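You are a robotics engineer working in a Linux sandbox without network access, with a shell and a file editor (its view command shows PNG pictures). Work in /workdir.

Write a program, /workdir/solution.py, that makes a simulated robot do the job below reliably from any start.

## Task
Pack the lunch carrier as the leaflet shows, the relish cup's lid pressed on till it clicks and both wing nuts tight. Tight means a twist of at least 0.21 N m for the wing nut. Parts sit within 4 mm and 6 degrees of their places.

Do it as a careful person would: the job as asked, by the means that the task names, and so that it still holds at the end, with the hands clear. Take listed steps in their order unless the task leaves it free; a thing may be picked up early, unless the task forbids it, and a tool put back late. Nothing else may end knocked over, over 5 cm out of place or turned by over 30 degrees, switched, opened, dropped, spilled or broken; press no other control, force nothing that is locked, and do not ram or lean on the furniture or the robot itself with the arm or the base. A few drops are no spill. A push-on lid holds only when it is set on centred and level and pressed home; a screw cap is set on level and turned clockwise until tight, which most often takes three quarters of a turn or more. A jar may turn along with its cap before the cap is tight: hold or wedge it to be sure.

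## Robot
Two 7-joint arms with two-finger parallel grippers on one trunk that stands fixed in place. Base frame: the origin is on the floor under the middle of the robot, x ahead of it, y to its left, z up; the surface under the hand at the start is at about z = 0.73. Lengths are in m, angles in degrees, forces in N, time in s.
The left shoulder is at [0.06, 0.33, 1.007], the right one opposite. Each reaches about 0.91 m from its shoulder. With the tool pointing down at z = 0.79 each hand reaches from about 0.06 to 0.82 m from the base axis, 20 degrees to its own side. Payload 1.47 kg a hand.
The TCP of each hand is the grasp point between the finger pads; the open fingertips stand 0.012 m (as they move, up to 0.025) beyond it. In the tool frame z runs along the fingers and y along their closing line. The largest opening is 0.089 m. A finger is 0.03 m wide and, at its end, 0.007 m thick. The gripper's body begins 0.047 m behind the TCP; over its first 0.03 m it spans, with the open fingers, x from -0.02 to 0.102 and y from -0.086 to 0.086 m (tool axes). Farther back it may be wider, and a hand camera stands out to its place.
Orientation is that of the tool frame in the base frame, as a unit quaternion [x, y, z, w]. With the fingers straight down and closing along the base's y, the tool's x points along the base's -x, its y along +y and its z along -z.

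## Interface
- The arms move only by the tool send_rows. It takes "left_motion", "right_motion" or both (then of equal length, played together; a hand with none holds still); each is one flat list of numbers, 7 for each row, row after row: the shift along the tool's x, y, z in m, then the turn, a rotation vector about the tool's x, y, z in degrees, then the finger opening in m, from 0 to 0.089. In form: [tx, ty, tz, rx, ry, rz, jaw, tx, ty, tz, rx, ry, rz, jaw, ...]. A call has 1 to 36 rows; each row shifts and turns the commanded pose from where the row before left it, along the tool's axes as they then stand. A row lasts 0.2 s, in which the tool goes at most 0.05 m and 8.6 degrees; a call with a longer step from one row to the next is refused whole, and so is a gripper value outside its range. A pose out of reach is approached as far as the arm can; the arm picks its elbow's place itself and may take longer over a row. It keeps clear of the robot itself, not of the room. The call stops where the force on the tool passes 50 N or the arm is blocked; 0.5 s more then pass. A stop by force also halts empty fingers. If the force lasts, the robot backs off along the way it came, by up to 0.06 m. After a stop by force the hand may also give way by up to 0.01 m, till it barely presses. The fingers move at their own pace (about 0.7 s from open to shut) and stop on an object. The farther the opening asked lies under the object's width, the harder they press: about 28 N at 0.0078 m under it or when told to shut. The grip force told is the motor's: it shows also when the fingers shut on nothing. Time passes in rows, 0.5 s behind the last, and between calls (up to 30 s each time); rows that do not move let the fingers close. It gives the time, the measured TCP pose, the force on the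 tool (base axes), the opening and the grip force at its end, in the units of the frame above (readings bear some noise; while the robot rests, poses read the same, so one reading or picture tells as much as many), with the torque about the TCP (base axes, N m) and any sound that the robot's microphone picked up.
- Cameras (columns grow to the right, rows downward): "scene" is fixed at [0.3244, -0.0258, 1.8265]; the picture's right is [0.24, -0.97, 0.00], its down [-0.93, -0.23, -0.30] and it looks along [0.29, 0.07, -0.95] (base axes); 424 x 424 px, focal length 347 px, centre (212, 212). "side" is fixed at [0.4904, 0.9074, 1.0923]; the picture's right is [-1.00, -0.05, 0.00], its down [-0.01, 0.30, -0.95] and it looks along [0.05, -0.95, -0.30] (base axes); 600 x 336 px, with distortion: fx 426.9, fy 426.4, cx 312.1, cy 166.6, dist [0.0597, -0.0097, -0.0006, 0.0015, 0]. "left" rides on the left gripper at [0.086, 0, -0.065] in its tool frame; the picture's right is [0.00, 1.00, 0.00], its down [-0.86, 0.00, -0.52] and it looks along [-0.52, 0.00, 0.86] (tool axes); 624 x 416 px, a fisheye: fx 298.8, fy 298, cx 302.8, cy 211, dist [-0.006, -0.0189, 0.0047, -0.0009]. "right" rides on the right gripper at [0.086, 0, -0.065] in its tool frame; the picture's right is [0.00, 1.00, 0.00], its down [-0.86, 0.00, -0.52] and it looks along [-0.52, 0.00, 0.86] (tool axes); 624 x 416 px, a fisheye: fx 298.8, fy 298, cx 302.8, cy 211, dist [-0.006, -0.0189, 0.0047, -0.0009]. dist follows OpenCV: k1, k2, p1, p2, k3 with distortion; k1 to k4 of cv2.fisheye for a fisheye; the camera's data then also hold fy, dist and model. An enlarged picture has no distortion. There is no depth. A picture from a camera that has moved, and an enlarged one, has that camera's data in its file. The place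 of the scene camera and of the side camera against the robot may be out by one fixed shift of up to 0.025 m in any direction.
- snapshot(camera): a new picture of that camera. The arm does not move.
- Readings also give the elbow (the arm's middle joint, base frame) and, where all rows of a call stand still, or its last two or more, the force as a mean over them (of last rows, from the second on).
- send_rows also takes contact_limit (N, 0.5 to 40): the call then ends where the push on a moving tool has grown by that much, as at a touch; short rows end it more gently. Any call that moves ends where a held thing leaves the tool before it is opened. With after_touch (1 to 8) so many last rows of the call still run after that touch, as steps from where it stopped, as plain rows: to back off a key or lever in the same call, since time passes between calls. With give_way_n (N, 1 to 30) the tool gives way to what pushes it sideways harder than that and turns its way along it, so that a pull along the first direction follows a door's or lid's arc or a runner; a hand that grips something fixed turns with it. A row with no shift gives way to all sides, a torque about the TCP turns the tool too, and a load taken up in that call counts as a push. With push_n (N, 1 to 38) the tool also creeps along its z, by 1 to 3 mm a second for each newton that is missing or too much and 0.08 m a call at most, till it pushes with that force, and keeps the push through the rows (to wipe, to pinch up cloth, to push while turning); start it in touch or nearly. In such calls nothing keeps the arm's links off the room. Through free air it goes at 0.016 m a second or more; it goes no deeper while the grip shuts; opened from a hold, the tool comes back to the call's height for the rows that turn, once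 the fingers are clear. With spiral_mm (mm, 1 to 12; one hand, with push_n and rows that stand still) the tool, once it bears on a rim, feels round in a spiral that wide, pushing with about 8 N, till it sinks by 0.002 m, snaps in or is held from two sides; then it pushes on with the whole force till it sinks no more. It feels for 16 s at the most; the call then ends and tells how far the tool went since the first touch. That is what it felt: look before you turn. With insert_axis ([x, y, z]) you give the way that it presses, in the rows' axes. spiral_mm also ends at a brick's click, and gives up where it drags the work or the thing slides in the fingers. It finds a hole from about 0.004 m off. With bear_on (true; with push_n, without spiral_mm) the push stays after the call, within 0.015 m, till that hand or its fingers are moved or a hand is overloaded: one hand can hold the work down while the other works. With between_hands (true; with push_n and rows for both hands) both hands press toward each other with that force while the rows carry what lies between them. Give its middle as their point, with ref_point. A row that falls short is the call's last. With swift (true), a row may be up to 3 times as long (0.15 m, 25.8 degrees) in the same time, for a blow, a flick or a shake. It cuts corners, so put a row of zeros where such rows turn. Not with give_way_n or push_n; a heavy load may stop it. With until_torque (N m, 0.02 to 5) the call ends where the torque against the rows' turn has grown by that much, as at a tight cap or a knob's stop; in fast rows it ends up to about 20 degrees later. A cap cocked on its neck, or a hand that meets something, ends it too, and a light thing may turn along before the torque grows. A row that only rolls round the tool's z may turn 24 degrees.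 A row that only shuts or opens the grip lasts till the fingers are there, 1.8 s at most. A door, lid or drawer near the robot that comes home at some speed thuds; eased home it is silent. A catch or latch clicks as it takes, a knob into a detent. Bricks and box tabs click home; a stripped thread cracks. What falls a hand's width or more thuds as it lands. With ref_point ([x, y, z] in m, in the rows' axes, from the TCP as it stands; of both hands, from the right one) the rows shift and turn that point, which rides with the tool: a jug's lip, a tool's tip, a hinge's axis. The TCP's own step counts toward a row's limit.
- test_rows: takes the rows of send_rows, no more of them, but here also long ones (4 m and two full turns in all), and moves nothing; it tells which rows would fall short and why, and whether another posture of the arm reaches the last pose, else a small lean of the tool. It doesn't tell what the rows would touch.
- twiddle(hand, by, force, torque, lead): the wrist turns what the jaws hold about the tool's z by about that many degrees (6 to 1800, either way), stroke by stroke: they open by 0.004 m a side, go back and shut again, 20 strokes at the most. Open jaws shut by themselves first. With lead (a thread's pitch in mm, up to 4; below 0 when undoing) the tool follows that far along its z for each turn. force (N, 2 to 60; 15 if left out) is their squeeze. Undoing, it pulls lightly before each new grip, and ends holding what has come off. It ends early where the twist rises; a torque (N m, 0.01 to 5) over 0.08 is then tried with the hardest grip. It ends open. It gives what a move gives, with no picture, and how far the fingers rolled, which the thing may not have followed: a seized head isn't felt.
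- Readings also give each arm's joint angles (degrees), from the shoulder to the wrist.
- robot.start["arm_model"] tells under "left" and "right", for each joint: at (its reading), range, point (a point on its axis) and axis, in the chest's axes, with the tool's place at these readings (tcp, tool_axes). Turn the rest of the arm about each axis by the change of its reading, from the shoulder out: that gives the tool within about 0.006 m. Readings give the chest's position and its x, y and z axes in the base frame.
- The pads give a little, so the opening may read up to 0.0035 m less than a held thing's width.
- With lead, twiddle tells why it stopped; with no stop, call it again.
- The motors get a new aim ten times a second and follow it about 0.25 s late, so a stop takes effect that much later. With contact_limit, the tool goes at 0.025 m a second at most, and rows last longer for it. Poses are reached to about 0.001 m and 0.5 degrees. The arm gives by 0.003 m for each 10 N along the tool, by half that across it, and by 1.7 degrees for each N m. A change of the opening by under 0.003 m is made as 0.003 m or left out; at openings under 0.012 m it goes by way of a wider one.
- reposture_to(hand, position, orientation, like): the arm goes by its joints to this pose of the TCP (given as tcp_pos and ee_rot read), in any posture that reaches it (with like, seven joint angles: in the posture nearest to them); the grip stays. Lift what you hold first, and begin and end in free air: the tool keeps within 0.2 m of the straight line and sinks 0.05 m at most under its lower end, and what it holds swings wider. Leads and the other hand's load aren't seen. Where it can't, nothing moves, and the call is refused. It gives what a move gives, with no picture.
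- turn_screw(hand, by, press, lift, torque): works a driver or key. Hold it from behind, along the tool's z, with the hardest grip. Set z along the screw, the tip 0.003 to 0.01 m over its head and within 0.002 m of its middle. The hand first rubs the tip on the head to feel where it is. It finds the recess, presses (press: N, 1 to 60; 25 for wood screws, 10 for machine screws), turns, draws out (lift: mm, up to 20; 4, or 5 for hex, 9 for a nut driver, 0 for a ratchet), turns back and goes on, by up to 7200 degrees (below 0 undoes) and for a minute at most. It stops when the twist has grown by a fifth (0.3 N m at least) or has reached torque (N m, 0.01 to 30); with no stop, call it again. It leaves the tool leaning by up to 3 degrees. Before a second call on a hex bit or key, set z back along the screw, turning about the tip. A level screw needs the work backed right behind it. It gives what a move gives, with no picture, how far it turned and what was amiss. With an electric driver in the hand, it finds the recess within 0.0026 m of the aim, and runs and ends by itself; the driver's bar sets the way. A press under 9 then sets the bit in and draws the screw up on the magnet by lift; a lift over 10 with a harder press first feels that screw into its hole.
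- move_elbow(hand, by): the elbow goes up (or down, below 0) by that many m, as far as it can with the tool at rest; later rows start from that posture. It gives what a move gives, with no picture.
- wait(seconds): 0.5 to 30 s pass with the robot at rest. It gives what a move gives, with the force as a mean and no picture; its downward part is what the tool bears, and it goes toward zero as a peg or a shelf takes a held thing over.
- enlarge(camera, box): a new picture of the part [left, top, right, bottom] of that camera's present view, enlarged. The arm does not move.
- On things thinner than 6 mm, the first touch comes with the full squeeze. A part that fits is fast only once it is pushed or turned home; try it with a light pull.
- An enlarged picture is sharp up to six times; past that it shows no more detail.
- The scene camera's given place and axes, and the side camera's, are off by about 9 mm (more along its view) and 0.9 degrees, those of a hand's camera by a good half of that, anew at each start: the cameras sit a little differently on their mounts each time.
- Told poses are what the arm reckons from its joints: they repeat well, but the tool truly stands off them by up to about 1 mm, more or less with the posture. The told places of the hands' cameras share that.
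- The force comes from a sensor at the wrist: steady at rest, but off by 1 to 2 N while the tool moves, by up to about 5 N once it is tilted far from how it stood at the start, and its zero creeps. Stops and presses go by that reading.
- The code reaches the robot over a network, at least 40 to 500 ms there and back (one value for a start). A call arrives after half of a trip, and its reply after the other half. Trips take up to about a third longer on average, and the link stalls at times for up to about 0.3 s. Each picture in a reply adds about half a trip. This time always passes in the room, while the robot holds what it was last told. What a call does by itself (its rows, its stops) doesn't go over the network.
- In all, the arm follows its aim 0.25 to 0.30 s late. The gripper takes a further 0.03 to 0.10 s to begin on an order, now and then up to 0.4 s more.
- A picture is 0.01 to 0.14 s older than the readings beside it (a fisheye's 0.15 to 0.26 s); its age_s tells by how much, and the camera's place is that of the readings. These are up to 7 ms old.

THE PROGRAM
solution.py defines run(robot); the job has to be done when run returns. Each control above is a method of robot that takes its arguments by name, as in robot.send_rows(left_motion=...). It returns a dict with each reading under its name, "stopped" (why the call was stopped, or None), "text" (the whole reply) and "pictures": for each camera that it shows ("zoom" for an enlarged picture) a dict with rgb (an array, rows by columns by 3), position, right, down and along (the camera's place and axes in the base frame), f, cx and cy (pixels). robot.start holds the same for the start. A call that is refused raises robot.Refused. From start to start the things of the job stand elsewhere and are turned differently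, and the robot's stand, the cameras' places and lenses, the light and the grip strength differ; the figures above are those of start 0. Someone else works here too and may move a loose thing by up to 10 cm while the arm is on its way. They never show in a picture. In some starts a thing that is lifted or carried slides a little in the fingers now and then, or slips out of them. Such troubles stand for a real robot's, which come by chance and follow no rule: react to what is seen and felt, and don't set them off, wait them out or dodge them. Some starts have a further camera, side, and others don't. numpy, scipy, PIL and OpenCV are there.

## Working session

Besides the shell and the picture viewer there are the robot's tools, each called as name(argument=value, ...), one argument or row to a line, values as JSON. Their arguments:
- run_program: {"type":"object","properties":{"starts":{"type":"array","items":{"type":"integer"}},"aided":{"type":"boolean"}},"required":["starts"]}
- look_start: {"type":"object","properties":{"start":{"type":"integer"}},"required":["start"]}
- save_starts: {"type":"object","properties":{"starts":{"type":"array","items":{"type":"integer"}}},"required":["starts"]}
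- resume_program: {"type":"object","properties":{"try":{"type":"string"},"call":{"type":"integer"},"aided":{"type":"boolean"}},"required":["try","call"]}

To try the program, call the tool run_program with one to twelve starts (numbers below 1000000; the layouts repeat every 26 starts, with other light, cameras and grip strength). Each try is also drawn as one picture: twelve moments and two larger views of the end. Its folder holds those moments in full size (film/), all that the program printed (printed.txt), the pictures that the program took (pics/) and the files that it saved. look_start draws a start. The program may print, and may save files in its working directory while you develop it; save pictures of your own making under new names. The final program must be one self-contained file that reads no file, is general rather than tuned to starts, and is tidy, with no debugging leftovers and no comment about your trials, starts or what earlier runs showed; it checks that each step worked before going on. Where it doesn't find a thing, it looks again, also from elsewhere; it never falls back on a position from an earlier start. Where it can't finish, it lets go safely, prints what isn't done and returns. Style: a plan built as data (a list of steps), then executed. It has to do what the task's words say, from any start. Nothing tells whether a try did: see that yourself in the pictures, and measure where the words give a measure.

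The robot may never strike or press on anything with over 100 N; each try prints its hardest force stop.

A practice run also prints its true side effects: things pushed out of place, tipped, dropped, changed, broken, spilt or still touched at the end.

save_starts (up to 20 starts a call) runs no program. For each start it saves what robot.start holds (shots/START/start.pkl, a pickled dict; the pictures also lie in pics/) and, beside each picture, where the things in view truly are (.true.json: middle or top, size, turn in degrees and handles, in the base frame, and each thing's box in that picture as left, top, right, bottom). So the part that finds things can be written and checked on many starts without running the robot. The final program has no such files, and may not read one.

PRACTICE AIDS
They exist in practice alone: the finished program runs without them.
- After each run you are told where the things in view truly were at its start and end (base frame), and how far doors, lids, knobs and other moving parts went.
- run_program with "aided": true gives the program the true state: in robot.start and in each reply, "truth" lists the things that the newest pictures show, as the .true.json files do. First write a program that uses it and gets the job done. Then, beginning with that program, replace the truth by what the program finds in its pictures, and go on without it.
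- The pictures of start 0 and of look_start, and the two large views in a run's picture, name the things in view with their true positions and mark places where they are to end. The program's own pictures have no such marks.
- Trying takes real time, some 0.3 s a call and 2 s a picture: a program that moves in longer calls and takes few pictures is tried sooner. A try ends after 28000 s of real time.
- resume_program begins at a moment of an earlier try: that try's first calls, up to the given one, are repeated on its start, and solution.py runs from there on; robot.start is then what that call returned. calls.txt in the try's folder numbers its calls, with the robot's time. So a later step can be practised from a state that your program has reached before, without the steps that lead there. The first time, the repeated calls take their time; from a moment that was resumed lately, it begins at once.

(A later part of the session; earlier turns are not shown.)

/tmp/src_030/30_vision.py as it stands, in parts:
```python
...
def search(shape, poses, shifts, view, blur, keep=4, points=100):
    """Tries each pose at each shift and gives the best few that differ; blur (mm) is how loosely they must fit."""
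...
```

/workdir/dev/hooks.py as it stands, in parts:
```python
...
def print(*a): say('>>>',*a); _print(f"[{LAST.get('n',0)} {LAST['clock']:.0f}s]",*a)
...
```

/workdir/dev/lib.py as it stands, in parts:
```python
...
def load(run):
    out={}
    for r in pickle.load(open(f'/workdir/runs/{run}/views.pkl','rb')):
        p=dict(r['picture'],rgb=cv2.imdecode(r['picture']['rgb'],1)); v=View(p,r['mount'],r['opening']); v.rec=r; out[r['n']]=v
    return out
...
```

```bash
cd /workdir; cat src/60_plan.py; cat dev/hooks.py dev/x9.py dev/x10.py; cat dev/ed.py
```

```text
# ---------------------------------------------------------------- the plan

@dataclass(eq=False)
class Step:
    """action(job, part, *details) has worked once the part is in the job's list that outcome names."""

    text: str
    action: object
    part: Shape
    outcome: str = "packed"
    details: tuple = ()

    def done(self, job):
        return self.part in getattr(job, self.outcome)


PLAN = [
    Step("look over the table and find the frame", Job.take_stock, FRAME, "found"),
    Step("thread the blue pan on the rods", Job.thread_on, BLUE, details=(wall_grips, 7)),
    Step("thread the yellow pan on the rods", Job.thread_on, YELLOW, details=(wall_grips, 45)),
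    Step("thread the green pan on the rods", Job.thread_on, GREEN, details=(wall_grips, 83)),
    Step("thread the red pan on the rods", Job.thread_on, RED, details=(wall_grips, 121)),
    Step("set the relish cup in the red pan", Job.set_on, CUP, details=(round_grips(8, 46, 4, 3), RED, 8)),
    Step("set the lid on the relish cup", Job.set_on, CUP_LID, details=(round_grips(2, 53, 4, 3), CUP, 16)),
    Step("press the relish cup's lid home", Job.press_home, CUP_LID, "fastened"),
    Step("set the pan lid on the red pan", Job.set_on, PAN_LID, details=(round_grips(11, 24.8, 8, 10), RED, 36.5)),
    Step("thread the handle on the rods", Job.thread_on, HANDLE, details=(wood_grips, 155)),
    Step("set the first wing nut on a rod", Job.start_nut, NUTS[0]),
    Step("spin the first wing nut down", Job.run_down, NUTS[0], "snug"),
    Step("set the second wing nut on the other rod", Job.start_nut, NUTS[1]),
    Step("spin the second wing nut down", Job.run_down, NUTS[1], "snug"),
    Step("tighten the first wing nut", Job.tighten, NUTS[0], "fastened"),
    Step("tighten the second wing nut", Job.tighten, NUTS[1], "fastened"),
]

ATTEMPTS = 8


def run(robot):
    """Carries out the first step that is not done, again and again. After a trouble that is the look round,
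    unless the part is still in the hand and gets one more try from there."""
    job, failures = Job(robot), []
    while step := next((step for step in PLAN if not step.done(job)), None):
        try:
            step.action(job, step.part, *step.details)
        except (Trouble, robot.Refused) as trouble:
            print(f"Could not {step.text}: {trouble}.")
            failures.append(step)
            if failures.count(step) % 2 == 0 or not job.holder(step.part):
                job.found.clear()
            if failures.count(step) == ATTEMPTS:
                break
    for _ in range(ATTEMPTS):
        try:
            job.retire()
            break
        except (Trouble, robot.Refused) as trouble:
            print(f"Could not take the hands away: {trouble}.")
    undone = [step.text for step in PLAN[1:] if not step.done(job)]
    print(f"Not done: {'; '.join(undone)}." if undone else "The carrier is packed and both wing nuts are tight.")


import pickle, time as _time
np.set_printoptions(suppress=True,precision=1,linewidth=220)
LOG=[]; CALLS=[]; LAST={'clock':0,'truth':[]}
def P6(T): return f"{T[:3,3]*1000} y{yaw_of(T):.1f} t{tilt_of(T):.1f}"
def V6(T): return untwist(T)*[1e3,1e3,1e3,57.3,57.3,57.3]
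class Spy:
    def __init__(s,r): s.r=r; s.start=r.start; s.Refused=r.Refused; s.n=0
    def __getattr__(s,k):
        f=getattr(s.r,k)
        def g(**a):
            r=f(**a); s.n+=1; LAST['n']=s.n
            if 'clock' in r: LAST['clock']=r['clock']
            if k not in('enlarge','snapshot','test_rows'):
                side='left' if 'left_motion' in a or a.get('hand')=='left' else 'right' if 'right_motion' in a or a.get('hand')=='right' else LAST.get('side','left'); LAST['side']=side
                CALLS.append(f"{s.n} {r['clock']:.1f} {k} {side[0]} rows{len(a.get(side+'_motion',[]))//7} { {x:y for x,y in a.items() if 'motion' not in x} } "+' '.join(f"{x[0:3]}={r[side+'_'+x]}" for x in('tcp_pos','ee_rot','force','wrist_torque','opening','grasp_force','joint angles'))+f" {r['stopped'] or ''}")
            if r.get('truth'): LAST['truth']=r['truth']
            snd=[l for l in r.get('text','').split('\n') if any(w in l.lower() for w in('sound','click','thud','heard','crack'))]
            if snd: say('SOUND',[x[:200] for x in snd],[k for k in r if 'sound' in k])
            if r.get('stopped'): say('stop:',r['stopped'][:110]) if 'as much as was asked' not in r['stopped'] else 0
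            return r
        return g
TRACE=[]
def say(*a): TRACE.append(f"[{LAST.get('n',0)} {LAST['clock']:.0f}s] "+' '.join(str(x) for x in a))
_print=print
def print(*a): say('>>>',*a); _print(f"[{LAST.get('n',0)} {LAST['clock']:.0f}s]",*a)
_view=Hand.view
def _v(self,picture):
    v=_view(self,picture); v.rec=dict(n=LAST.get('n',0),side=self.side,picture=picture,mount=self.mount,opening=v.opening,fits={},truth=LAST['truth'],hold=self.hold); LOG.append(v.rec); return v
Hand.view=_v
_match=match
def match(shape,T,views):
    q=_match(shape,T,views)
    for v in views:
        if hasattr(v,'rec') and q>=v.rec['fits'].get(shape.name,(-1,))[0]-(1 if len(views)>1 else 0): v.rec['fits'][shape.name]=(q,T,v.project(carry(T,seen_outline(shape,T,v)[:,:3])))
    return q
def dump():
    open('log.txt','w').write('\n'.join(CALLS)); open('trace.txt','w').write('\n'.join(TRACE)+'\n')
    for r in LOG:
        im=r['picture']['rgb'].copy(); y=14
        for name,(q,T,px) in r['fits'].items():
            if q>.3:
                for u,v in px: cv2.circle(im,(int(round(u)),int(round(v))),1,(0,255,255),-1)
            cv2.putText(im,f"{name} {q:.2f}",(3,y+14),0,.5,(255,255,0)); y+=14
        cv2.putText(im,f"#{r['n']} {r['side']}",(3,14),0,.5,(255,255,0))
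        cv2.imwrite(f"v{r['n']:04d}.jpg",im[...,::-1])
        r['picture']=dict(r['picture'],rgb=cv2.imencode('.jpg',r['picture']['rgb'],[cv2.IMWRITE_JPEG_QUALITY,97,cv2.IMWRITE_JPEG_SAMPLING_FACTOR,cv2.IMWRITE_JPEG_SAMPLING_FACTOR_444])[1])
    pickle.dump(LOG,open('views.pkl','wb'))
def st(h,tag=''):
    say(tag,h.side[0],P6(h.pose),'lag',V6(inv(h.aim)@h.told)[:3],'F',h.read('force'),'M',np.array2string(h.read('wrist_torque'),precision=2),'jaw',round(float(h.read('opening'))*1000,1),h.read('grasp_force'))

def trace(cls,name,after):
    f=getattr(cls,name)
    def g(self,*a,**k):
        r=f(self,*a,**k); after(self,r,*a,**k); return r
    setattr(cls,name,g)
def tr(name):
    c=[t for t in LAST['truth'] if all(w in t['name'] for w in name.split())]
    return [(np.round(np.array(t['centre'])*1000,1).tolist(),t.get('yaw'),t.get('tilt')) for t in c]
trace(Job,'check_hold',lambda j,r,h: say('hold vs plan',V6(h.grip.at@h.hold),f"q{LOG[-1]['fits'].get(h.load.name,[0])[0]:.2f}",'jaw',round(float(h.read('opening'))*1000,1),h.read('grasp_force')))
trace(Job,'choose',lambda j,r,part,*a: say('==',part.name,r[0].side,'grip',P6(r[1].at),'at',P6(j.places[part])))
trace(Job,'fit_frame',lambda j,r,S: say('frame',P6(j.places[FRAME]),'miss %.2f'%(frame_from(j.places[FRAME],S)[1]*1000)))
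trace(Job,'sight',lambda j,r,h,part,reach: say('sight',part.name,P6(r),f"q{LOG[-1]['fits'].get(part.name,[0])[0]:.2f}"))
trace(Hand,'line_up',lambda h,r,goal,tol: say('lined',(h.pose-goal)[:3,3]*1000,'asked',(r-goal)[:3,3]*1000))
trace(Hand,'feel',lambda h,r,*a,**k: say('feel',r,'load' if h.load else 'tool',P6(h.pose@h.hold if h.load else h.pose),'F',h.read('force')))
import base64,zlib
def checkpoint(job,tag):
    names={p:p.name for p in LOOSE_PARTS+NUTS+[ROD]}
    d=dict(places={names[p]:T for p,T in job.places.items()},packed=[names[p] for p in job.packed],out=[h.side for h in job.out],snug=[names[p] for p in job.snug],fastened=[names[p] for p in job.fastened],
           homes={names[p]:T for p,T in job.homes.items()},found=[names[p] for p in job.found],aimed=job.aimed and (names[job.aimed[0]],job.aimed[1]),tried=[(names[p],T) for p,T in job.tried],
           hands=[{k:v for k,v in vars(h).items() if k in('state','bias','mount','jaw','aim','hold','heard')}|dict(load=h.load and h.load.name,grip=getattr(h,'grip',None) and vars(h.grip)) for h in job.hands],
           start={k:v for k,v in job.robot.start.items() if k not in('pictures','truth')},
           pics={s:dict(job.robot.start['pictures'][s]) for s in('left','right')},n=LAST['n'])
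    for h in d['hands']: h['state']={k:v for k,v in h['state'].items() if k not in('pictures','truth')}
    for s in d['pics']: d['pics'][s]['rgb']=d['pics'][s]['rgb']*0
    d['uncalibrated']=[h.side for h in job.hands if h.mount is CAMERA_MOUNT]
    open(f"ck_{LAST['n']}.txt",'w').write("CK='"+base64.b64encode(zlib.compress(pickle.dumps(d))).decode()+"'\n"); say('checkpoint',tag,LAST['n'])
def restore(robot):
    d=pickle.loads(zlib.decompress(base64.b64decode(CK))); parts={p.name:p for p in LOOSE_PARTS+NUTS+[ROD]}
    robot=Spy(robot); robot.start=dict(d['start'],pictures=d['pics']); robot.n=LAST['n']=d['n']; job=Job(robot)
    job.places={parts[n]:T for n,T in d['places'].items()}; job.packed=[parts[n] for n in d['packed']]
    for h,v in zip(job.hands,d['hands']):
        vars(h).update(v); h.load=parts.get(v['load']); h.grip=v['grip'] and Grip(**({'shut':0.02,'cost':0,'grounded':False}|{k:x for k,x in v['grip'].items() if k!='width'}))
        if h.side in d.get('out',[d.get('busy')]): job.out.append(h)
    job.snug=[parts[n] for n in d.get('snug',[])]; job.fastened=[parts[n] for n in d.get('fastened',[])]
    job.homes={parts[n]:T for n,T in d.get('homes',{}).items()}; job.found=[parts[n] for n in d.get('found',['frame'])]
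    job.aimed=d.get('aimed') and (parts[d['aimed'][0]],d['aimed'][1]); job.tried=[(parts[n],T) for n,T in d.get('tried',[])]
    return job
trace(Hand,'bear_on',lambda h,r,*a,**k: st(h,'bearing'))
trace(Hand,'roll_by',lambda h,r,deg,step,**k: st(h,f'rolled {deg:.0f} {r}') if step<15 else 0)
trace(Job,'sight_rod',lambda j,r,h,side,reach: say('rod',r[2]*1000,'was',rod_tip(j.places[FRAME],side)[:3,3]*1000,'elev %.0f'%(90-angle_between(r[1]-r[2],Z)),f"q{LOG[-1]['fits'].get('rod',[0])[0]:.2f}"))
trace(Job,'follow',lambda j,r,top,seen: say('follow',top.name,P6(seen),f"q{LOG[-1]['fits'].get(top.name,[0])[0]:.2f}",'frame',P6(j.places[FRAME])))
trace(Job,'survey',lambda j,r,h,where,parts: say('survey',h.side[0],where,' '.join(f'{k}:{v[0]:.2f}' for k,v in LOG[-1]['fits'].items()),'known',len(j.places)))
trace(Job,'pair_for',lambda j,r,nut: say('pair',r[0].side,P6(r[1]),'holder',P6(r[3])))
trace(Job,'meeting',lambda j,r,giver,taker,*a: say('meeting',giver.side,V6(r[0]),'along',r[0][:3,2],'taker along',(r[0]@giver.hold@r[1].at)[:3,2]))
trace(Job,'seek',lambda j,r,h,view,part,z: say('seek',part.name,f'z{z*1000:.0f} q{r[0]:.2f}',P6(r[1])) if r[1] is not None and part in j.homes else 0)
trace(Hand,'close',lambda h,r,g: st(h,'closed'))


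_run=run
def _wrap(step):
    f=step.action
    def g(job,*a):
        say('####',step.text)
        try: f(job,*a)
        finally: checkpoint(job,step.text)
    step.action=g
for _s in PLAN: _wrap(_s)
def run(robot):
    t0=_time.time()
    try:
        if 'CK' in globals():
            job=restore(robot); globals()['Job']=lambda r: job; _run(job.robot)
        else: _run(Spy(robot))
    finally:
        say('real time',round(_time.time()-t0),'cpu',round(_time.process_time())); dump()


def run(robot):
    job=restore(robot)
    try:
        part=CUP
        hand=job.pick(part, round_grips(8,46,4,3), [job.locate(part)], 0.04)
        job.check_hold(hand)
        home=job.homes[part]
        T=hand.pose
        # tilt by 75 degrees about the closing axis, camera rising
        goal=pose(home[:3,3]+0.05*Z, T[:3,:3])@turn(Y,75)
        say('strain',hand.strain(goal))
        job.travel(hand,goal)
        hand.feel(shifted(goal,-0.02*Z),3)
        hand.load=None; hand.set_jaw(0.07); hand.go(shifted(hand.pose,0.08*Z))
        checkpoint(job,'tipped')
        v=job.overlook(hand,(0.62,0.03+0.29*hand.outward,1.0))
        job.look(hand,[home[:3,3]],0.08)
        job.travel(hand,pose(home[:3,3]+0.14*Z,T[:3,:3]))
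        hand.wide(); job.look(hand,[home[:3,3]],0.05)
        job.retire(); checkpoint(job,'end')
    finally: dump()
def sub(path, old, new):
    path='/workdir/src/'+path; s=open(path).read(); assert s.count(old)==1, (s.count(old), path, old[:70])
    open(path,'w').write(s.replace(old,new))
def between(path, start, end, new):
    path='/workdir/src/'+path; s=open(path).read(); assert s.count(start)==1,(s.count(start),start); a=s.index(start); b=s.index(end,a+1) if end else len(s)
    open(path,'w').write(s[:a]+new+s[b:])
```

```bash
cd /workdir; sed -n 294,412p src/50_job.py
```

```text
        carrying = [hand for hand in self.hands if hand.load is part and hand.grips_something]
        return carrying[0] if carrying and self.aimed and self.aimed[0] is part else None

    def pick(self, part, grips, goals, rise):
        """Takes up a part so that it can go to one of the goals; gives the hand."""
        for height, reach in ((0.09, 12), (0.03, 4)):
            hand, g, _ = self.choose(part, grips, goals, rise)
            hand.jaw, over = g.opening, hand.drawn_in(shifted(self.places[part] @ g.at, height * Z))
            if np.less(gap(hand.pose, over), (0.1, 35)).all() and over[2, 3] < hand.pose[2, 3] < self.ceiling:
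                hand.go(over)
            else:
                self.travel(hand, over)
            at = self.sight(hand, part, reach)
        tool = at @ g.at
        self.tried.append((part, tool))
        hand.go(shifted(tool, 0.03 * Z))
        touched = not hand.feel(shifted(tool, 2 * MM * g.grounded * Z), 5, stride=4 * MM)
        if touched and gap(hand.pose, tool)[0] > 3.5 * MM:
            raise Trouble(f"the fingers met something on their way round the {part.name}")
        if g.grounded:
            hand.feel(shifted(tool, -5 * MM * Z), 3, stride=0.7 * MM)
        elif touched:
            hand.go(shifted(hand.pose, 1.5 * MM * Z))
        hand.close(g)
        if part not in self.homes or carry(at, part.skin)[:, 2].min() < BOARD_Z + 0.004:
            self.homes[part] = at
        hand.load, hand.hold = part, inv(hand.pose) @ self.places.pop(part)
        for each in self.hands:
            each.heard.clear()
        hand.go(shifted(hand.pose, 0.025 * Z), stride=8 * MM)
        return hand

    def meeting(self, giver, taker, grips, goals, rise):
        """The pose in which a hand should hold its load out, and the other's grip that takes it on to a goal."""
        place, toward = np.array([0.55, 0.1 * giver.outward, 1.08]), -giver.outward * Y
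        poses = [giver.posed(place, rot(Z, yaw) @ unit(toward - dip * Z), roll)
                 for yaw, dip, roll in grid(span(30, 30), (0, 0.4, 1), span(135, 22.5))]
        poses = [(strain, P) for P in poses if np.isfinite(strain := giver.strain(P))]
        fingers = [solid.skin() for gape in (giver.jaw, giver.grip.opening) for solid in finger_solids(gape)]
        skin, least, choice = np.vstack([HAND_SKIN] + fingers) + place, np.inf, None
        for g in sorted(grips(UPRIGHT), key=lambda g: g.cost):
            cost, T = g.cost, shifted(giver.hold @ g.at, place)
            if cost < least:
                cost += self.cramp(T, g.opening, skin, -T[:3, 2], 3 * MM)
            if cost < least:
                cost += self.easiest(taker, [goal @ g.at for goal in goals], g.opening, self.obstacles(), rise)[0]
            for strain, P in poses if cost < least else []:
                T = P @ giver.hold @ g.at
                effort = cost + strain + max(taker.strain(T), taker.strain(backed_off(T)))
                if effort < least and (effort := effort + crowding(giver, P, taker, T)) < least:
                    least, choice = effort, (P, g)
        if choice is None:
            raise Trouble(f"the hands find no way to turn the {giver.load.name} upright")
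        return choice

    def hand_over(self, part, grips, goals, rise):
        """Takes up a fallen part with one hand and passes it to the other, which it gives, the right way up."""
        self.aimed = None
        giver = self.pick(part, FALLEN_GRIPS[part], [self.places[part]], 0.04)
        taker = next(hand for hand in self.hands if hand is not giver)
        self.check_hold(giver)
        held_out, g = self.meeting(giver, taker, grips, goals, rise)
        self.travel(giver, held_out)
        self.check_hold(giver)
        at, taker.jaw = giver.pose @ giver.hold, g.opening
        self.move(taker, backed_off(at @ g.at))
        taker.go(at @ g.at @ pose(-0.04 * Z))
        score, at = best_fit(part, [at], taker.look(carry(at, part.skin), 0.01), (4, 3, 2, 1.2, 0.7, 0.4))
        if score < 0.55:
            raise Trouble(f"the {taker.side} hand does not see the {part.name} in the other")
        if not taker.feel(at @ g.at, 5):
            raise Trouble(f"the fingers met something on their way round the {part.name}")
        taker.close(g)
        if not taker.grips_something:
            raise Trouble(f"the {taker.side} hand gets no hold of the {part.name}")
        taker.load, taker.hold, giver.load = part, inv(taker.pose) @ at, None
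        giver.set_jaw(giver.grip.opening)
        giver.go(giver.pose @ pose(-0.08 * Z), stride=0.012)
        self.park(giver)
        return taker

    def lift_clear(self, hand):
        hand.rest()
        hand.aim = hand.told
        hand.feel(hand.raised(hand.pose, self.ceiling), 12, stride=5 * MM)

    def has_fallen(self, part):
        return part in FALLEN_GRIPS and tilt_of(self.locate(part)) > 50

    def fetch(self, part, grips, goals, rise):
        """Has a part in a hand, ready for one of the goals on the carrier; gives the hand and that goal's index."""
        if hand := self.holder(part):
            self.lift_clear(hand)
        else:
            hand = (self.hand_over if self.has_fallen(part) else self.pick)(part, grips, goals, rise)
        self.check_hold(hand)
        k = self.easiest(hand, [goal @ inv(hand.hold) for goal in goals], hand.grip.opening, self.obstacles(), rise)[1]
        if k is None:
            raise Trouble(f"the {part.name} lies awkwardly in the fingers")
        self.aimed = part, inv(self.places[FRAME]) @ goals[k]
        return hand, k

    def lower(self, hand, tool, asked, asides, limit, stride, beyond=7 * MM):
        """Lowers a load to its seat; tool(rise) is the hand's pose that far over it, and asked what the arm needs for
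        tool(0). Where the load catches, it is set down again at each of the asides. Gives how high it stays."""
        rise = None
        for aside in [None] + asides:
            if rise is not None:
                asked = shifted(hand.line_up(shifted(tool(rise + 3 * MM), aside), 0.6 * MM), -(rise + 3 * MM) * Z)
            hand.feel(shifted(asked, -beyond * Z), limit, stride)
            if (hand.pose - tool(0))[2, 3] > SEATED:
                with contextlib.suppress(Trouble):
                    self.check_hold(hand)
            if (rise := (hand.pose - tool(0))[2, 3]) < SEATED:
                break
        return rise

    def let_go(self, hand):
        """Opens the fingers and draws them off the part."""
```

```bash
cd /workdir; cat src/30_vision.py src/35_finding.py; ls runs | tail -8; cat dev/t.sh dev/fake.py; nproc
```

```text
# ---------------------------------------------------------------- pictures and model fitting

def sample(image, pixels):
    flat_pixels = np.clip(pixels.reshape(-1, 2), -9, 9999).astype(np.float32)
    count = len(flat_pixels)
    rows = np.resize(flat_pixels, (count // 1024 + 1, 1024, 2))
    values = cv2.remap(image, rows, None, cv2.INTER_LINEAR, borderMode=cv2.BORDER_REPLICATE)
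    return values.reshape(-1, *image.shape[2:])[:count].reshape(*pixels.shape[:-1], *image.shape[2:])


def edge_field(image, blur):
    """Edge directions as doubled angles, of length near 1 on clear edges and near 0 elsewhere."""
    image = cv2.GaussianBlur(image, (0, 0), max(0.5, blur / 2))
    gx, gy = (cv2.Sobel(image, cv2.CV_32F, *d, scale=1 / 8) for d in ((1, 0), (0, 1)))
    xx, yy, xy = (cv2.GaussianBlur(v.sum(2), (0, 0), blur) for v in (gx * gx, gy * gy, gx * gy))
    return np.dstack([xx - yy, 2 * xy]) / (xx + yy + 9 / max(1, blur) ** 1.5)[..., None]


def doubled(n):
    return np.stack([n[..., 0] ** 2 - n[..., 1] ** 2, 2 * n[..., 0] * n[..., 1]], -1)


def peaks(scores, count, apart):
    """The (row, column) of the highest few peaks of a map."""
    scores, found = scores.copy(), []
    for _ in range(count):
        row, column = np.unravel_index(scores.argmax(), scores.shape)
        found.append((row, column))
        cv2.circle(scores, (int(column), int(row)), apart, -9, -1)
    return found


class View:
    """A hand camera's picture, with the poses of the tool and the camera when it was taken."""

    def __init__(self, picture, mount, opening):
        axes = Rotation.from_matrix(np.c_[picture["right"], picture["down"], picture["along"]]).as_matrix()
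        self.tool = pose(picture["position"], axes) @ inv(CAMERA_MOUNT)
        self.camera = self.tool @ mount
        self.opening = opening
        self.rgb = picture["rgb"]
        self.focal = np.array([picture["f"], picture.get("fy", picture["f"])])
        self.centre = np.array([picture["cx"], picture["cy"]]) - 0.5
        self.lens = picture["dist"] if picture.get("model") == "fisheye" else None
        self.size = np.array(self.rgb.shape[1::-1])
        self.image = cv2.GaussianBlur(16 * np.sqrt(self.rgb.astype(np.float32) + 4), (0, 0), 0.8)
        self.fields, self.screens = {}, []

    @property
    def eye(self):
        return self.camera[:3, 3]

    def project(self, points):
        p = carry(inv(self.camera), points)
        if self.lens is None:
            return self.centre + self.focal * p[..., :2] / np.maximum(p[..., 2:], 1e-4)
        r = np.linalg.norm(p[..., :2], axis=-1, keepdims=True) + 1e-12
        a = np.arctan2(r, p[..., 2:])
        bent = a * np.polyval([*self.lens[::-1], 1], np.minimum(a, 1.5) ** 2)
        return self.centre + self.focal * p[..., :2] / r * bent

    def scale(self, point):
        """Pixels for each metre at a point."""
        return self.focal[0] / np.linalg.norm(point - self.eye)

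    def inside(self, pixels, border=3):
        return ((pixels > border) & (pixels < self.size - border)).all(-1)

    def behind_hand(self, points):
        back = inv(self.tool)
        solids = finger_solids(self.opening, 0.5) + BODY_SOLIDS[:2]
        return hidden(solids, carry(back, self.eye), carry(back, points))

    def clear(self, points, own=None):
        """Which points are in the picture, and behind neither the hand nor a screen (shape, pose) other than own."""
        keep = self.inside(self.project(points)) & ~self.behind_hand(points)
        for shape, at in self.screens:
            if shape is not own:
                keep &= ~hidden(shape.solids, carry(inv(at), self.eye), carry(inv(at), points))
        return keep

    def normals(self, outline):
        pixels = self.project(outline[..., :3])
        along = unit(self.project(outline[..., :3] + 1e-4 * outline[..., 3:]) - pixels)
        return pixels, along[..., ::-1] * (1, -1)

    def colour(self, points):
        """The middle colour of those points that are in sight, or None."""
        points = points[self.clear(points)]
        return np.median(sample(self.rgb, self.project(points)), axis=0) if len(points) > 2 else None

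    def field(self, blur):
        blur = round(2 * max(blur, 0.5)) / 2
        if blur not in self.fields:
            self.fields[blur] = edge_field(self.image, blur)
        return self.fields[blur]

    def agreement(self, outline, blur):
        """For each outline point, how well the picture has an edge along it (1 at best, 0 by chance)."""
        pixels, n = self.normals(outline)
        return (sample(self.field(blur), pixels) * doubled(n)).sum(-1) * self.inside(pixels)

    def edges(self, outline, reach):
        """The clearest near edge across each outline point: its pixel, the normal, and whether there is one."""
        pixels, n = self.normals(outline)
        steps = span(reach + 1, 0.5)
        across = pixels[:, None] + steps[:, None] * n[:, None]
        profile = sum(sample(self.image, across + k * n[:, None, ::-1] * (1, -1)) for k in (-1.5, 0, 1.5)) / 3
        slope = np.linalg.norm(profile[:, 2:] - profile[:, :-2], axis=2)
        before, here, after, steps = slope[:, :-2], slope[:, 1:-1], slope[:, 2:], steps[2:-2]
        merit = np.where((here >= before) & (here > after) & (here > 2), np.sqrt(here), 0)
        merit = merit * np.exp(-(steps / reach) ** 2)
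        best = np.arange(len(outline)), merit.argmax(1)
        bend = np.minimum(before[best] - 2 * here[best] + after[best], -1e-6)
        offset = steps[best[1]] + np.clip(0.25 * (before[best] - after[best]) / bend, -0.5, 0.5)
        return pixels + offset[:, None] * n, n, (merit[best] > 0) & self.inside(pixels)


def solve(misses, x, sigma, soft):
    """Robust Gauss-Newton: makes misses(x) (pixels) small, while x stays within about sigma of zero."""
    for _ in range(5):
        r = misses(x)
        slopes = np.column_stack([(misses(x + 1e-6 * e) - r) / 1e-6 for e in np.eye(len(x))])
        weighted = slopes.T / (1 + (r / soft) ** 2)
        x = x - np.linalg.solve(weighted @ slopes + np.diag(sigma ** -2.0), weighted @ r + x * sigma ** -2.0)
    return x


def seen_outline(shape, T, view):
    outline = shape.outline(carry(inv(T), view.eye))
    return outline[view.clear(carry(T, outline[:, :3]), shape)]


def match(shape, T, views):
    """How well the views show the shape at T: near 1 if they do, near 0 if not."""
    parts = [v.agreement(placed(T, seen_outline(shape, T, v)), 1) for v in views]
    values = np.concatenate(parts)
    return values.sum() / max(len(values), 30)


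def refine(shape, guess, views, sigma, reaches=(2.0, 1.2, 0.7, 0.4)):
    """Draws a pose onto the edges in the views; reaches are the search widths in mm, round by round."""
    x = np.zeros(6)
    for reach in reaches:
        T, marks = guess @ twist(x), []
        for view in views:
            outline = seen_outline(shape, T, view)
            if len(outline) > 5:
                width = max(2.0, reach * MM * view.scale(carry(T, outline[:, :3].mean(0))))
                pixels, n, found = view.edges(placed(T, outline), width)
                marks.append((view, outline[found, :3], pixels[found], n[found]))
        if not marks:
            break

        def misses(v):
            at = guess @ twist(v)
            return np.concatenate([((w.project(carry(at, p)) - q) * n).sum(1) for w, p, q, n in marks])

        x = solve(misses, x, sigma, max(0.7, width / 4))
    return guess @ twist(x)


def search(shape, poses, shifts, view, blur, keep=4, points=100):
    """Tries each pose at each shift and gives the best few that differ; blur (mm) is how loosely they must fit."""
    found = []
    for T in poses:
        middle = shifted(T, shifts.mean(0))
        outline = shape.outline(carry(inv(middle), view.eye))
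        if np.ptp(shifts, axis=0).max() < 0.05:
            outline = seen_outline(shape, middle, view)
        if len(outline) < 8:
            continue
        outline = placed(T, outline[np.linspace(0, len(outline) - 1, min(points, len(outline))).astype(int)])
        width = blur * MM * view.scale(outline[:, :3].mean(0) + shifts.mean(0))
        scores = view.agreement(outline + np.c_[shifts, 0 * shifts][:, None], width).mean(1)
        for _ in range(keep):
            i = scores.argmax()
            found.append((scores[i], shifted(T, shifts[i])))
            scores[np.linalg.norm(shifts - shifts[i], axis=1) < 4 * blur * MM] = -1
    best = []
    for _, T in sorted(found, key=lambda f: -f[0]):
        if all(gap(T, B)[0] > 3 * blur * MM or gap(T, B)[1] > 25 for B in best):
            best.append(T)
        if len(best) == keep:
            break
    return best


def find_mount(views):
    """The camera's true place on the hand, from the fingers in its pictures; and how well they fit."""
    outlines = [placed(view.tool, finger_outline(view.opening)) for view in views]
    mount, offset = CAMERA_MOUNT, np.zeros(3)
    for half, step in ((24 * MM, 3 * MM), (3 * MM, 0.75 * MM)):
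        shifts = offset + grid(*[span(half, step)] * 3)
        scores = 0
        for view, outline in zip(views, outlines):
            view.camera = view.tool @ CAMERA_MOUNT
            moves = np.c_[shifts @ view.tool[:3, :3].T, 0 * shifts][:, None]
            scores = scores + view.agreement(outline - moves, 0.5 * step * view.scale(view.tool[:3, 3])).mean(1)
        offset = shifts[np.argmax(scores)]
    x, rough = np.zeros(6), shifted(CAMERA_MOUNT, offset)

    def misses(v):
        for view in views:
            view.camera = view.tool @ rough @ twist(v)
        return np.concatenate([((view.project(outline[:, :3]) - q) * n).sum(1) * found
                               for view, outline, (q, n, found) in zip(views, outlines, marks)])

    for reach in (8, 5, 3, 2):
        for view in views:
            view.camera = view.tool @ rough @ twist(x)
        marks = [view.edges(outline, reach) for view, outline in zip(views, outlines)]
        x = solve(misses, x, leeway(10, 10, 0.6, 0.6), max(0.7, reach / 4))
    found = np.concatenate([m[2] for m in marks])
    return rough @ twist(x), np.mean(found & (np.abs(misses(x)) < 0.8))


# ---------------------------------------------------------------- finding parts

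TABLE_Z, BOARD_Z = 0.730, 0.738
CELL = 1.5 * MM
UPRIGHT = np.eye(4)
NO_FIT = 0, None


def overhead(view, z):
    """The table's width round the camera as a map on the plane at height z: its points and their pixels."""
    xs, ys = np.arange(0.36, 0.96, CELL), view.eye[1] + span(0.45, CELL)
    points = np.dstack([*np.meshgrid(xs, ys), np.full((len(ys), len(xs)), z)])
    return points, view.project(points)


def tint(rgb):
    logs = np.log(np.asarray(rgb, float) + 12)
    return logs - logs.mean(-1, keepdims=True)


def right_colour(shape, T, view):
    patch, colour = shape.paint(carry(inv(T), view.eye))
    seen = None if colour is None else view.colour(carry(T, patch))
    if seen is None:
        return colour is None
    rivals = [pan.colour for pan in PANS if shape in PANS]
    off = np.linalg.norm(tint([colour] + rivals) - tint(seen), axis=1)
    return off[0] < 0.6 and off[0] == off.min()


def turned(shape, rest, step):
    """A way to rest, in each of the directions that look different."""
    period = (shape.period or step) if abs(rest[2, 2]) > 0.9 else 360
    return [turn(Z, yaw) @ rest for yaw in np.arange(0, period, step)]


def best_fit(shape, guesses, view, reaches):
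    """The best of the guesses once each is drawn onto the picture, the earlier one if in doubt: (match, pose)."""
    best = NO_FIT
    while guesses:
        before = best
        for T in guesses:
            T = refine(shape, T, [view], shape.leeway, reaches)
            if (score := match(shape, T, [view])) > best[0] + 0.015:
                best = score, T
        guesses = [] if best is before else [best[1]]
    return best


def spot(shape, view, z, rests=(UPRIGHT,)):
    """Searches a whole picture for a part at about the height z, in one of some like ways to rest: (match, pose)."""
    rest = rests[0]
    plan = shape.plan if rest is UPRIGHT else shape.outline(carry(inv(rest), Z))
    heights = carry(rest, plan[:, :3])[:, 2]
    layers, maps = np.round(heights / 0.012), {}
    for layer in np.unique(layers):
        points, pixels = overhead(view, z + heights[layers == layer].mean())
        maps[layer] = edge_field(sample(view.image, pixels), 1.5) * view.inside(pixels)[..., None]
    half, scores = int(0.1 / CELL), -1
    for T in turned(shape, rest, 5):
        total = 0
        for layer, edges in maps.items():
            outline = placed(T, plan[layers == layer])
            column, row = np.round(outline[:, :2] / CELL).astype(int).T + half
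            stencil = np.zeros((2 * half + 1, 2 * half + 1, 2), np.float32)
            np.add.at(stencil, (row, column), -doubled(outline[:, 3:5]) / len(plan))
            total += sum(cv2.filter2D(edges[..., k], -1, stencil[..., k], borderType=cv2.BORDER_CONSTANT) for k in (0, 1))
        scores = np.maximum(scores, total)
    shifts = grid(span(3 * MM, 1.5 * MM), span(3 * MM, 1.5 * MM), [0])
    guesses = [T for at in peaks(scores, 6, 16) for rest in rests for T in
               search(shape, [shifted(T, (*points[at][:2], z)) for T in turned(shape, rest, 4)], shifts, view, 1.5, keep=1)]
    return best_fit(shape, [T for T in guesses if right_colour(shape, T, view)], view, (4, 3, 2, 1.5, 1))


def brass_blobs(view, z):
    """Places at the height z where something small is yellower than its surroundings, the likeliest first."""
    points, pixels = overhead(view, z + 7 * MM)
    yellow = tint(sample(cv2.GaussianBlur(view.rgb, (0, 0), 0.8), pixels)) @ (0.3, 0.7, -1.0)
    levels = np.clip(80 * yellow + 80, 0, 255).astype(np.uint8)
    ground = cv2.morphologyEx(cv2.medianBlur(levels, 5), cv2.MORPH_OPEN,
                              cv2.getStructuringElement(cv2.MORPH_ELLIPSE, (21, 21)))
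    scores = cv2.GaussianBlur((levels.astype(np.float32) - ground) * view.inside(pixels, 8), (0, 0), 4)
    blobs = [points[at] for at in peaks(scores, 30, 16) if scores[at] > 5]
    around = 4 * MM * grid(span(1, 1), span(1, 1), [0])
    return [p - 7 * MM * Z for p in blobs if 0.41 < p[0] < 0.87 and view.clear(p + around).all()]


def nut_near(nut, foot, view):
    """Fits a nut, upright or on its side, that lies close to a point: (match, pose)."""
    shifts = grid(span(8, 1), span(8, 1), [0]) * MM
    guesses = [T for rest in [UPRIGHT] + nut.fallen[0] for T in
               search(nut, [shifted(T, foot) for T in turned(nut, rest, 10)], shifts, view, 1.0, keep=2, points=60)]
    return best_fit(nut, guesses, view, (2, 1.5, 1, 0.7, 0.4))


def rest_near(shape, guess, view, z, rests):
    """Fits a part that lies about as guessed at the height z, in one of some like ways to rest: (match, pose)."""
    middle = carry(guess, shape.skin.mean(0))
    shifts = grid(span(9, 1.5), span(9, 1.5), (-8, -4, 0)) * MM
    poses = [level((*middle[:2], z), yaw_of(guess) + off) @ rest for off in span(6, 3) for rest in rests]
    return best_fit(shape, [guess] + search(shape, poses, shifts, view, 1.0, keep=6), view, (4, 3, 2, 1.2, 0.7, 0.4))


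def near_fit(shape, guess, view, reach, swing=0):
    """Fits a part that is within reach (mm) of a guess, and turned by as many degrees or by swing: (match, pose)."""
    step = min(reach / 4, shape.grain)
    angles = span(max(reach, swing), reach / 3) if shape.period else [0]
    turns = [pose(guess[:3, 3], rot(Z, a) @ guess[:3, :3]) for a in angles]
    shifts = grid(span(reach, step), span(reach, step), [0]) * MM
    guesses = search(shape, turns, shifts, view, step / 2)
    return best_fit(shape, [guess] + guesses, view, shape.grain * np.array([1.5, 1, 0.6, 0.35, 0.2]))


def hold_fit(shape, guess, view):
    """Fits a part in the fingers, where it may have slid or swung between the pads: (match, pose)."""
    pinch = view.tool @ pose((fingertip(view.opening) - 5 * MM) * Z)
    swung = [pinch @ turn(Y, a) @ turn(X, b) @ inv(pinch) @ guess for a, b in grid(span(18, 3), span(4, 4))]
    slides = grid(span(8, 1), [0], span(8, 1)) * shape.grain * MM @ view.tool[:3, :3].T
    guesses = search(shape, swung, slides, view, shape.grain / 2, points=60)
    return best_fit(shape, [guess] + guesses, view, shape.grain * np.array([2, 1.5, 1, 0.6, 0.35, 0.2]))


def rod_near(tip, view, reach):
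    """Fits a rod's tip that is seen within reach (mm) of a guess, without trying to tell its distance."""
    across = unit(np.cross(Z, view.eye - tip[:3, 3]))
    plane = np.array([across, np.cross(across, unit(view.eye - tip[:3, 3]))])
    guesses = search(ROD, [tip], grid(span(reach, 0.15), span(reach, 0.15)) @ plane * MM, view, 0.15, points=90)
    return best_fit(ROD, guesses, view, (0.3, 0.18, 0.1, 0.06))


def frame_from(guess, sightings):
    """The frame's pose that fits lines of sight (side, eye, a point on it) to its rod tips; and the worst miss."""
    def at(x):
        return level(guess[:3, 3] + x[:3], yaw_of(guess) + np.degrees(x[3]))

    def misses(x):
        return np.concatenate([np.cross(rod_tip(at(x), side)[:3, 3] - eye, unit(point - eye))
                               for side, eye, point in sightings]) / (0.2 * MM)

    x = solve(misses, np.zeros(4), np.array([0.02, 0.02, 0.7 * MM, 0.2]), soft=10)
    return at(x), np.abs(misses(x)).max() * 0.2 * MM


def rod_tip(frame, side):
    return frame @ pose((side * ROD_X * MM, 0, ROD_TOP * MM))
030_start112
030_start113
030_start114
030_start115
030_start116
030_start117
031_start108
032_start111
#!/bin/bash
# t.sh RUN lo hi [width]
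awk -F'[[ ]' -v a=$2 -v b=$3 '$2>=a && $2<=b' /workdir/runs/$1/trace.txt | grep -v checkpoint | cut -c1-${4:-170}
"""Replays a checkpoint against a robot that follows its rows exactly, to find endless loops."""
import faulthandler,sys,os,tempfile
exec(open('/workdir/dev/lib.py').read()); exec(open('/workdir/dev/hooks.py').read())
class Fake:
    class Refused(Exception): pass
    start=None
    def reply(s): return dict(s.state,stopped=None,text='',clock=0)
    def wait(s,**a): return s.reply()
    def move_elbow(s,**a): return s.reply()
    def send_rows(s,**a):
        for side in('left','right'):
            if side+'_motion' in a:
                T=pose(s.state[side+'_tcp_pos'],Rotation.from_quat(s.state[side+'_ee_rot']).as_matrix())
                for r in np.reshape(a[side+'_motion'],(-1,7)): T=T@twist(np.r_[r[:3],np.radians(r[3:6])])
                s.state[side+'_tcp_pos']=T[:3,3].tolist(); s.state[side+'_ee_rot']=Rotation.from_matrix(T[:3,:3]).as_quat().tolist()
        return s.reply()
    def enlarge(s,**a): raise SystemExit('picture asked')
    snapshot=enlarge
if __name__=='__main__':
    for f in sys.argv[1:]:
        exec(open(f).read()); r=Fake(); job=restore(r); r.state=dict(job.hands[0].state)
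        for h in job.hands: r.state.update({k:v for k,v in h.state.items() if k.startswith(h.side)})
        _print(f,'packed',[p.name for p in job.packed][4:],'aimed',job.aimed and job.aimed[0].name,'out',[h.side for h in job.out])
        for p,T in job.places.items():
            if p in(RED,CUP,CUP_LID): _print('   ',p.name,P6(T))
        for h in job.hands: _print('   ',h.side,P6(h.pose),'load',h.load and h.load.name,h.load and P6(h.pose@h.hold),h.read('joint angles'),h.read('opening'),h.read('grasp_force'),'strain',h.strain(h.pose))
    _print('home',{p.name:P6(T) for p,T in job.homes.items() if p is CUP_LID})
    faulthandler.dump_traceback_later(4,exit=True)
    try: job.free_hands(); job.take_stock(FRAME)
    finally: _print('\n'.join(TRACE))
2
```

```bash
cd /workdir; ls runs/032_start111 | head -30; cat runs/032_start111/calls.txt | sed -n '519,640p' | cut -c1-160 | head -130; cat dev/meet.py
```

```text
ck_686.txt
ck_732.txt
ck_760.txt
ck_783.txt
ck_807.txt
pics
printed.txt
solution.py
exec(open('/workdir/dev/lib.py').read())
class R: pass
r=R(); r.start=pickle.load(open('/workdir/shots/7/start.pkl','rb')) if glob.glob('/workdir/shots/7/start.pkl') else pickle.load(open(glob.glob('/workdir/shots/*/start.pkl')[0],'rb'))
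rng=np.random.default_rng(0)
G={CUP:round_grips(8,46,4,3),CUP_LID:round_grips(2,53,4,3),HANDLE:wood_grips}
for part in (CUP,CUP_LID,HANDLE):
  for gi,rests in enumerate(part.fallen):
    for trial in range(16):
        job=Job(r); frame=level((0.56,rng.uniform(-.08,.08),.73),rng.uniform(0,180)); job.places={FRAME:frame}
        for p,h in zip(PANS,(7,45,83,121)): job.places[p]=frame@pose(h*MM*Z)
        at=level((rng.uniform(.48,.76),rng.choice([-1,1])*rng.uniform(.2,.45),.738),rng.uniform(0,360))@rests[rng.integers(len(rests))]@turn(Z,0 if part.period else rng.uniform(0,360))
        job.places[part]=at; t=time.time()
        try:
            giver,g,_=job.choose(part,FALLEN_GRIPS[part],[at],0.04); t1=time.time()-t
            giver.load,giver.hold,giver.grip,giver.jaw=part,inv(g.at),g,g.shut; del job.places[part]
            taker=[h for h in job.hands if h is not giver][0]
            goals=[frame@level(.155*Z,y) for y in ((0,180) if part is HANDLE else range(0,360,20))]
            P,g2=job.meeting(giver,taker,G[part],goals,0.04); T=P@giver.hold@g2.at
            print(part.name,gi,"ok %.0f"%(180-tilt_of(at@g.at)),end="; ")
        except Trouble as e: print(part.name,gi,P6(at),'!!',e)cat: runs/032_start111/calls.txt: No such file or directory
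```

```bash
cd /workdir; python - <<'E'
import pickle,numpy as np
np.set_printoptions(suppress=True,precision=4,linewidth=200)
s=pickle.load(open('shots/0/start.pkl','rb'))
print([k for k in s])
for side in('left','right'):
    m=s['arm_model'][side]
    for k,v in m.items(): print(side,k,v)
E
ls dev; cat dev/lib.py
```

```text
['stopped', 'text', 'clock', 'left_tcp_pos', 'left_ee_rot', 'left_force', 'left_wrist_torque', 'left_opening', 'left_grasp_force', 'left_joint angles', 'left_elbow', 'right_tcp_pos', 'right_ee_rot', 'right_force', 'right_wrist_torque', 'right_opening', 'right_grasp_force', 'right_joint angles', 'right_elbow', 'chest position', 'chest axes', 'pictures', 'arm_model']
left at [53.73, -29.22, -41.28, 125.76, -19.28, 77.75, -159.58]
left range [[-175.0, 175.0], [-116.0, 118.0], [-175.0, 175.0], [-3.0, 181.0], [-175.0, 175.0], [-95.0, 178.0], [-175.0, 175.0]]
left point [[0.06, 0.33, 0.0], [0.06, 0.33, 0.0], [-0.0246, 0.4453, 0.2557], [0.0237, 0.4381, 0.275], [0.3606, 0.3392, 0.2737], [0.3606, 0.3392, 0.2737], [0.4318, 0.3127, 0.1767]]
left axis [[0.0, 0.0, -1.0], [0.8063, 0.5916, 0.0], [0.2888, -0.3936, -0.8727], [0.2653, 0.9088, -0.3221], [-0.9152, 0.3425, 0.2123], [0.3506, 0.9365, 0.0007], [0.0, -0.0007, 1.0]]
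left slides [False, False, False, False, False, False, False]
left tcp [0.4318, 0.3128, 0.0269]
left tool_axes [[-1.0, 0.0018, 0.0], [0.0018, 1.0, 0.0007], [0.0, 0.0007, -1.0]]
right at [1.17, 11.17, 29.48, 102.79, -5.87, 67.55, -147.62]
right range [[-175.0, 175.0], [-116.0, 118.0], [-175.0, 175.0], [-3.0, 181.0], [-175.0, 175.0], [-95.0, 178.0], [-175.0, 175.0]]
right point [[0.06, -0.33, 0.0], [0.06, -0.33, 0.0], [0.1167, -0.3288, 0.2875], [0.161, -0.3021, 0.2786], [0.4573, -0.1232, 0.2192], [0.4573, -0.1232, 0.2192], [0.5214, -0.0823, 0.1222]]
right axis [[0.0, 0.0, 1.0], [-0.0205, 0.9998, 0.0], [0.1936, 0.004, 0.9811], [-0.5006, 0.8604, 0.0953], [0.78, 0.496, -0.3816], [-0.5364, 0.844, 0.0007], [-0.0001, 0.0008, -1.0]]
right slides [False, False, False, False, False, False, False]
right tcp [0.5214, -0.0822, -0.0276]
right tool_axes [[-1.0, -0.0009, 0.0001], [-0.0009, 1.0, 0.0008], [-0.0001, 0.0008, -1.0]]
ba.py
base.py
cal.py
chk1.py
ed.py
fake.py
fing.py
fing2.py
fing3.py
fing4.py
fing5.py
fing6.py
fit2.py
fit3.py
fit4.py
fith.py
fith2.py
fitparts.py
geo.py
hold1.py
hooks.py
lib.py
lie1.py
lie2.py
mc1.py
meet.py
meet2.py
mont.py
montage.py
plan.py
plan2.py
plan3.py
rise.py
showlog.py
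t.sh
tq.py
truths.py
vs.py
x1.py
x10.py
x2.py
x3.py
x4.py
x5.py
x6.py
x7.py
x8.py
x9.py
zb.py
import glob,pickle,sys,time
from PIL import Image, ImageDraw
for f in sorted(glob.glob('/workdir/src/*.py')): exec(compile(open(f).read(),f,'exec'))
np.set_printoptions(suppress=True,linewidth=200,precision=2)
def draw(view,P,col=(0,255,255),im=None):
    if im is None: im=view.rgb.copy()
    for u,v in view.project(P[:,:3]):
        if abs(u)<1e4 and abs(v)<1e4: cv2.circle(im,(int(round(u)),int(round(v))),1,col,-1)
    return im
def sheet(ims,cols,sc=1,labels=None,out='/tmp/m.png'):
    ims=[Image.fromarray(i) for i in ims]
    if sc!=1: ims=[i.resize((int(i.width*sc),int(i.height*sc)),Image.LANCZOS) for i in ims]
    w=max(i.width for i in ims);h=max(i.height for i in ims)
    M=Image.new('RGB',(w*cols,h*((len(ims)+cols-1)//cols)))
    for k,im in enumerate(ims):
        if labels: ImageDraw.Draw(im).text((3,3),str(labels[k]),fill=(255,255,0))
        M.paste(im,((k%cols)*w,(k//cols)*h))
    M.save(out)
def load(run):
    out={}
    for r in pickle.load(open(f'/workdir/runs/{run}/views.pkl','rb')):
        p=dict(r['picture'],rgb=cv2.imdecode(r['picture']['rgb'],1)); v=View(p,r['mount'],r['opening']); v.rec=r; out[r['n']]=v
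    return out
def P6(T): return f"{(T[:3,3]*1000).round(2)} y{yaw_of(T):.2f} t{tilt_of(T):.1f}"
def V6(T): return untwist(T)*[1e3,1e3,1e3,57.3,57.3,57.3]
```

```bash
cd /workdir; python - <<'E'
import re,glob,numpy as np
np.set_printoptions(suppress=True,precision=0,linewidth=200)
for f in sorted(glob.glob('runs/0[23]*/log.txt'))[-32:]:
    J={'l':[],'r':[]}
    for l in open(f):
        m=re.search(r'joi=\[([^\]]*)\]',l)
        if m: J[l.split()[3]].append([float(x) for x in m.group(1).split(',')])
    print(f.split('/')[1],' | '.join(f"{s} {np.min(v,0)[:6]} {np.max(v,0)[:6]}" for s,v in J.items() if v))
E
```

```text
020_start6 l [ 20. -22. -36. 124. -13.  75.] [ 20. -22. -36. 124. -13.  75.] | r [ 14.  27. -10.  80.  -8.  70.] [34. 28. 17. 83.  5. 74.]
021_start6 l [ 20. -22. -36. 124. -13.  75.] [ 20. -22. -36. 124. -13.  75.] | r [14. 26. 12. 80. -8. 67.] [17. 28. 17. 84. -6. 74.]
022_start6 l [ 20. -22. -36. 124. -13.  75.] [ 20. -22. -36. 124. -13.  75.] | r [ 13.  27. -13.  80.  -8.  68.] [36. 28. 17. 84.  6. 74.]
023_start6 l [ 20. -22. -36. 124. -13.  75.] [ 20. -22. -36. 124. -13.  75.] | r [13. 25. -0. 80. -8. 67.] [27. 28. 17. 86.  1. 74.]
024_start6 l [ 24. -24. -40. 102. -15.  42.] [ 41.  12. -19. 124.   2.  75.] | r [-11. -18. -12.  72. -22.  43.] [ 17.  38.  15. 124.   7.  85.]
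025_start6 r [-14.   3.   1.  67. -20.  43.] [ 13.  42.  15. 114.  82. 103.]
026_start6 r [  6.   3.   2. 113.  -4.  43.] [  6.   3.   2. 114.  -4.  45.]
027_start6 l [-20. -17. -17.  77.  -8.  67.] [ 39.  36.  20. 124.  51.  86.] | r [-21. -18. -13.  54. -10.  30.] [ 36.  48.  26. 125.  84.  89.]
028_start6 l [-13. -27. -46.  47. -19.  40.] [ 61.  60.  16. 124.  47.  91.] | r [-19. -34. -53.  50. -34.  32.] [ 68.  54.  24. 125.  72. 101.]
028_start7 l [ -6. -18. -18.  56.  -9.  34.] [ 40.  39.  17. 130.   7.  85.] | r [ -3. -38. -56.  76. -31.  40.] [ 69.  30.  16. 129.  14.  86.]
029_start100 l [-16. -20. -27.  48. -16.  36.] [ 44.  59.  37. 127.  68.  92.] | r [-44. -32. -53.  48. -77.  38.] [ 71.  62.  69. 134.  93. 114.]
029_start101 l [-153.  -39.  -39.   47.  -43.   42.] [ 54.  57. 159. 124.  33.  91.] | r [-38. -18. -15.  47. -41.  37.] [ 47.  72.  60. 130. 116.  93.]
029_start102 l [  6. -31. -61.  46. -24.  41.] [ 59.  61.   4. 133.  39.  90.] | r [-67. -31. -27.  46. -36.  34.] [ 48.  54.  70. 135.  31.  91.]
029_start103 l [-18. -24. -43.  47. -16.  42.] [ 57.  61.  31. 124.  54. 117.] | r [ -9. -24. -39.  48. -23.  42.] [ 61.  68.  22. 137. 112.  91.]
029_start104 l [-16. -18. -19.  46. -26.  36.] [ 33.  59.  45. 141. 120.  86.] | r [-24. -28. -49.  45. -91.  37.] [ 55.  56.  23. 133.  92. 115.]
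029_start105 l [-45. -19. -29.  48. -32.  42.] [ 39.  62.  45. 125.  34.  89.] | r [-14. -35. -53.  45. -28.  41.] [ 74.  70.  28. 125. 100. 114.]
030_start106 l [-66. -27.  -1.  47. -50.  42.] [ 14.  58.  91. 147.  95.  86.] | r [  0. -59. -59.  47. -62.  36.] [ 91.  63.  20. 126.  96. 107.]
030_start107 l [-20. -19. -25.  48. -20.  40.] [ 48.  56.  52. 125.  82. 109.] | r [-18. -25. -44.  48. -17.  35.] [ 51.  55.  22. 143. 102. 103.]
030_start108 l [-16. -19. -24.  47. -21.  42.] [ 40.  59.  25. 138. 112.  86.] | r [ -6. -24. -41.  49. -81.  40.] [ 67.  64.  19. 138.  92. 119.]
030_start109 l [-17. -21. -28.  48. -24.  36.] [ 41.  57.  39. 125. 101.  90.] | r [ -8. -32. -50.  48. -78.  33.] [ 67.  65.   1. 146. 108. 110.]
030_start110 l [-25. -21. -48.  46. -31.  42.] [ 45.  60.  60. 124.  65. 107.] | r [-22. -30. -51.  47. -24.  31.] [ 62.  54.  28. 124.  90. 102.]
030_start111 l [ 10. -35. -65.  47. -28.  36.] [ 69.  68.   2. 130.  28.  88.] | r [  2. -30. -57.  47. -23.  42.] [ 65.  54.  15. 126.  33.  88.]
030_start112 l [  8. -22. -45.  46. -18.  42.] [ 50.  58.  23. 131. 101.  88.] | r [-22. -30. -50.  48. -95.  36.] [ 55.  53.  26. 136.  92. 117.]
030_start113 l [-24. -30. -63.  48. -24.  41.] [ 62.  59.  53. 125.  61. 108.] | r [-17. -44. -58.  48. -93.  36.] [ 84.  57.  27. 138. 111. 101.]
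030_start114 l [-13. -21. -37.  48. -15.  35.] [ 51.  66.  20. 130. 112.  88.] | r [ -6. -39. -56.  45. -31.  39.] [ 71.  61.   1. 137.  87. 122.]
030_start115 l [  8. -32. -73.  47. -26.  39.] [ 76.  61.  -3. 138. 103.  98.] | r [-10. -31. -51.  49. -24.  36.] [ 62.  56.  14. 125.  79. 116.]
030_start116 l [  6. -36. -53.  46. -28.  38.] [ 67.  60.   4. 138. 107.  93.] | r [-173.  -72. -118.   46.  -54.   42.] [175.  94. 161. 139.  79. 126.]
030_start117 l [-61. -21. -14.  47. -39.  42.] [ 26.  62.  77. 126.  89.  96.] | r [-31. -30. -49.  49. -91.  34.] [ 61.  60.  26. 136.  79. 123.]
031_start108 l [-32. -18.   8.  47. -18.  42.] [  9.  71.  39. 124.  62.  83.] | r [ -2. -18. -18. 124.  -6.  73.] [ -2. -18. -18. 124.  -6.  73.]
```

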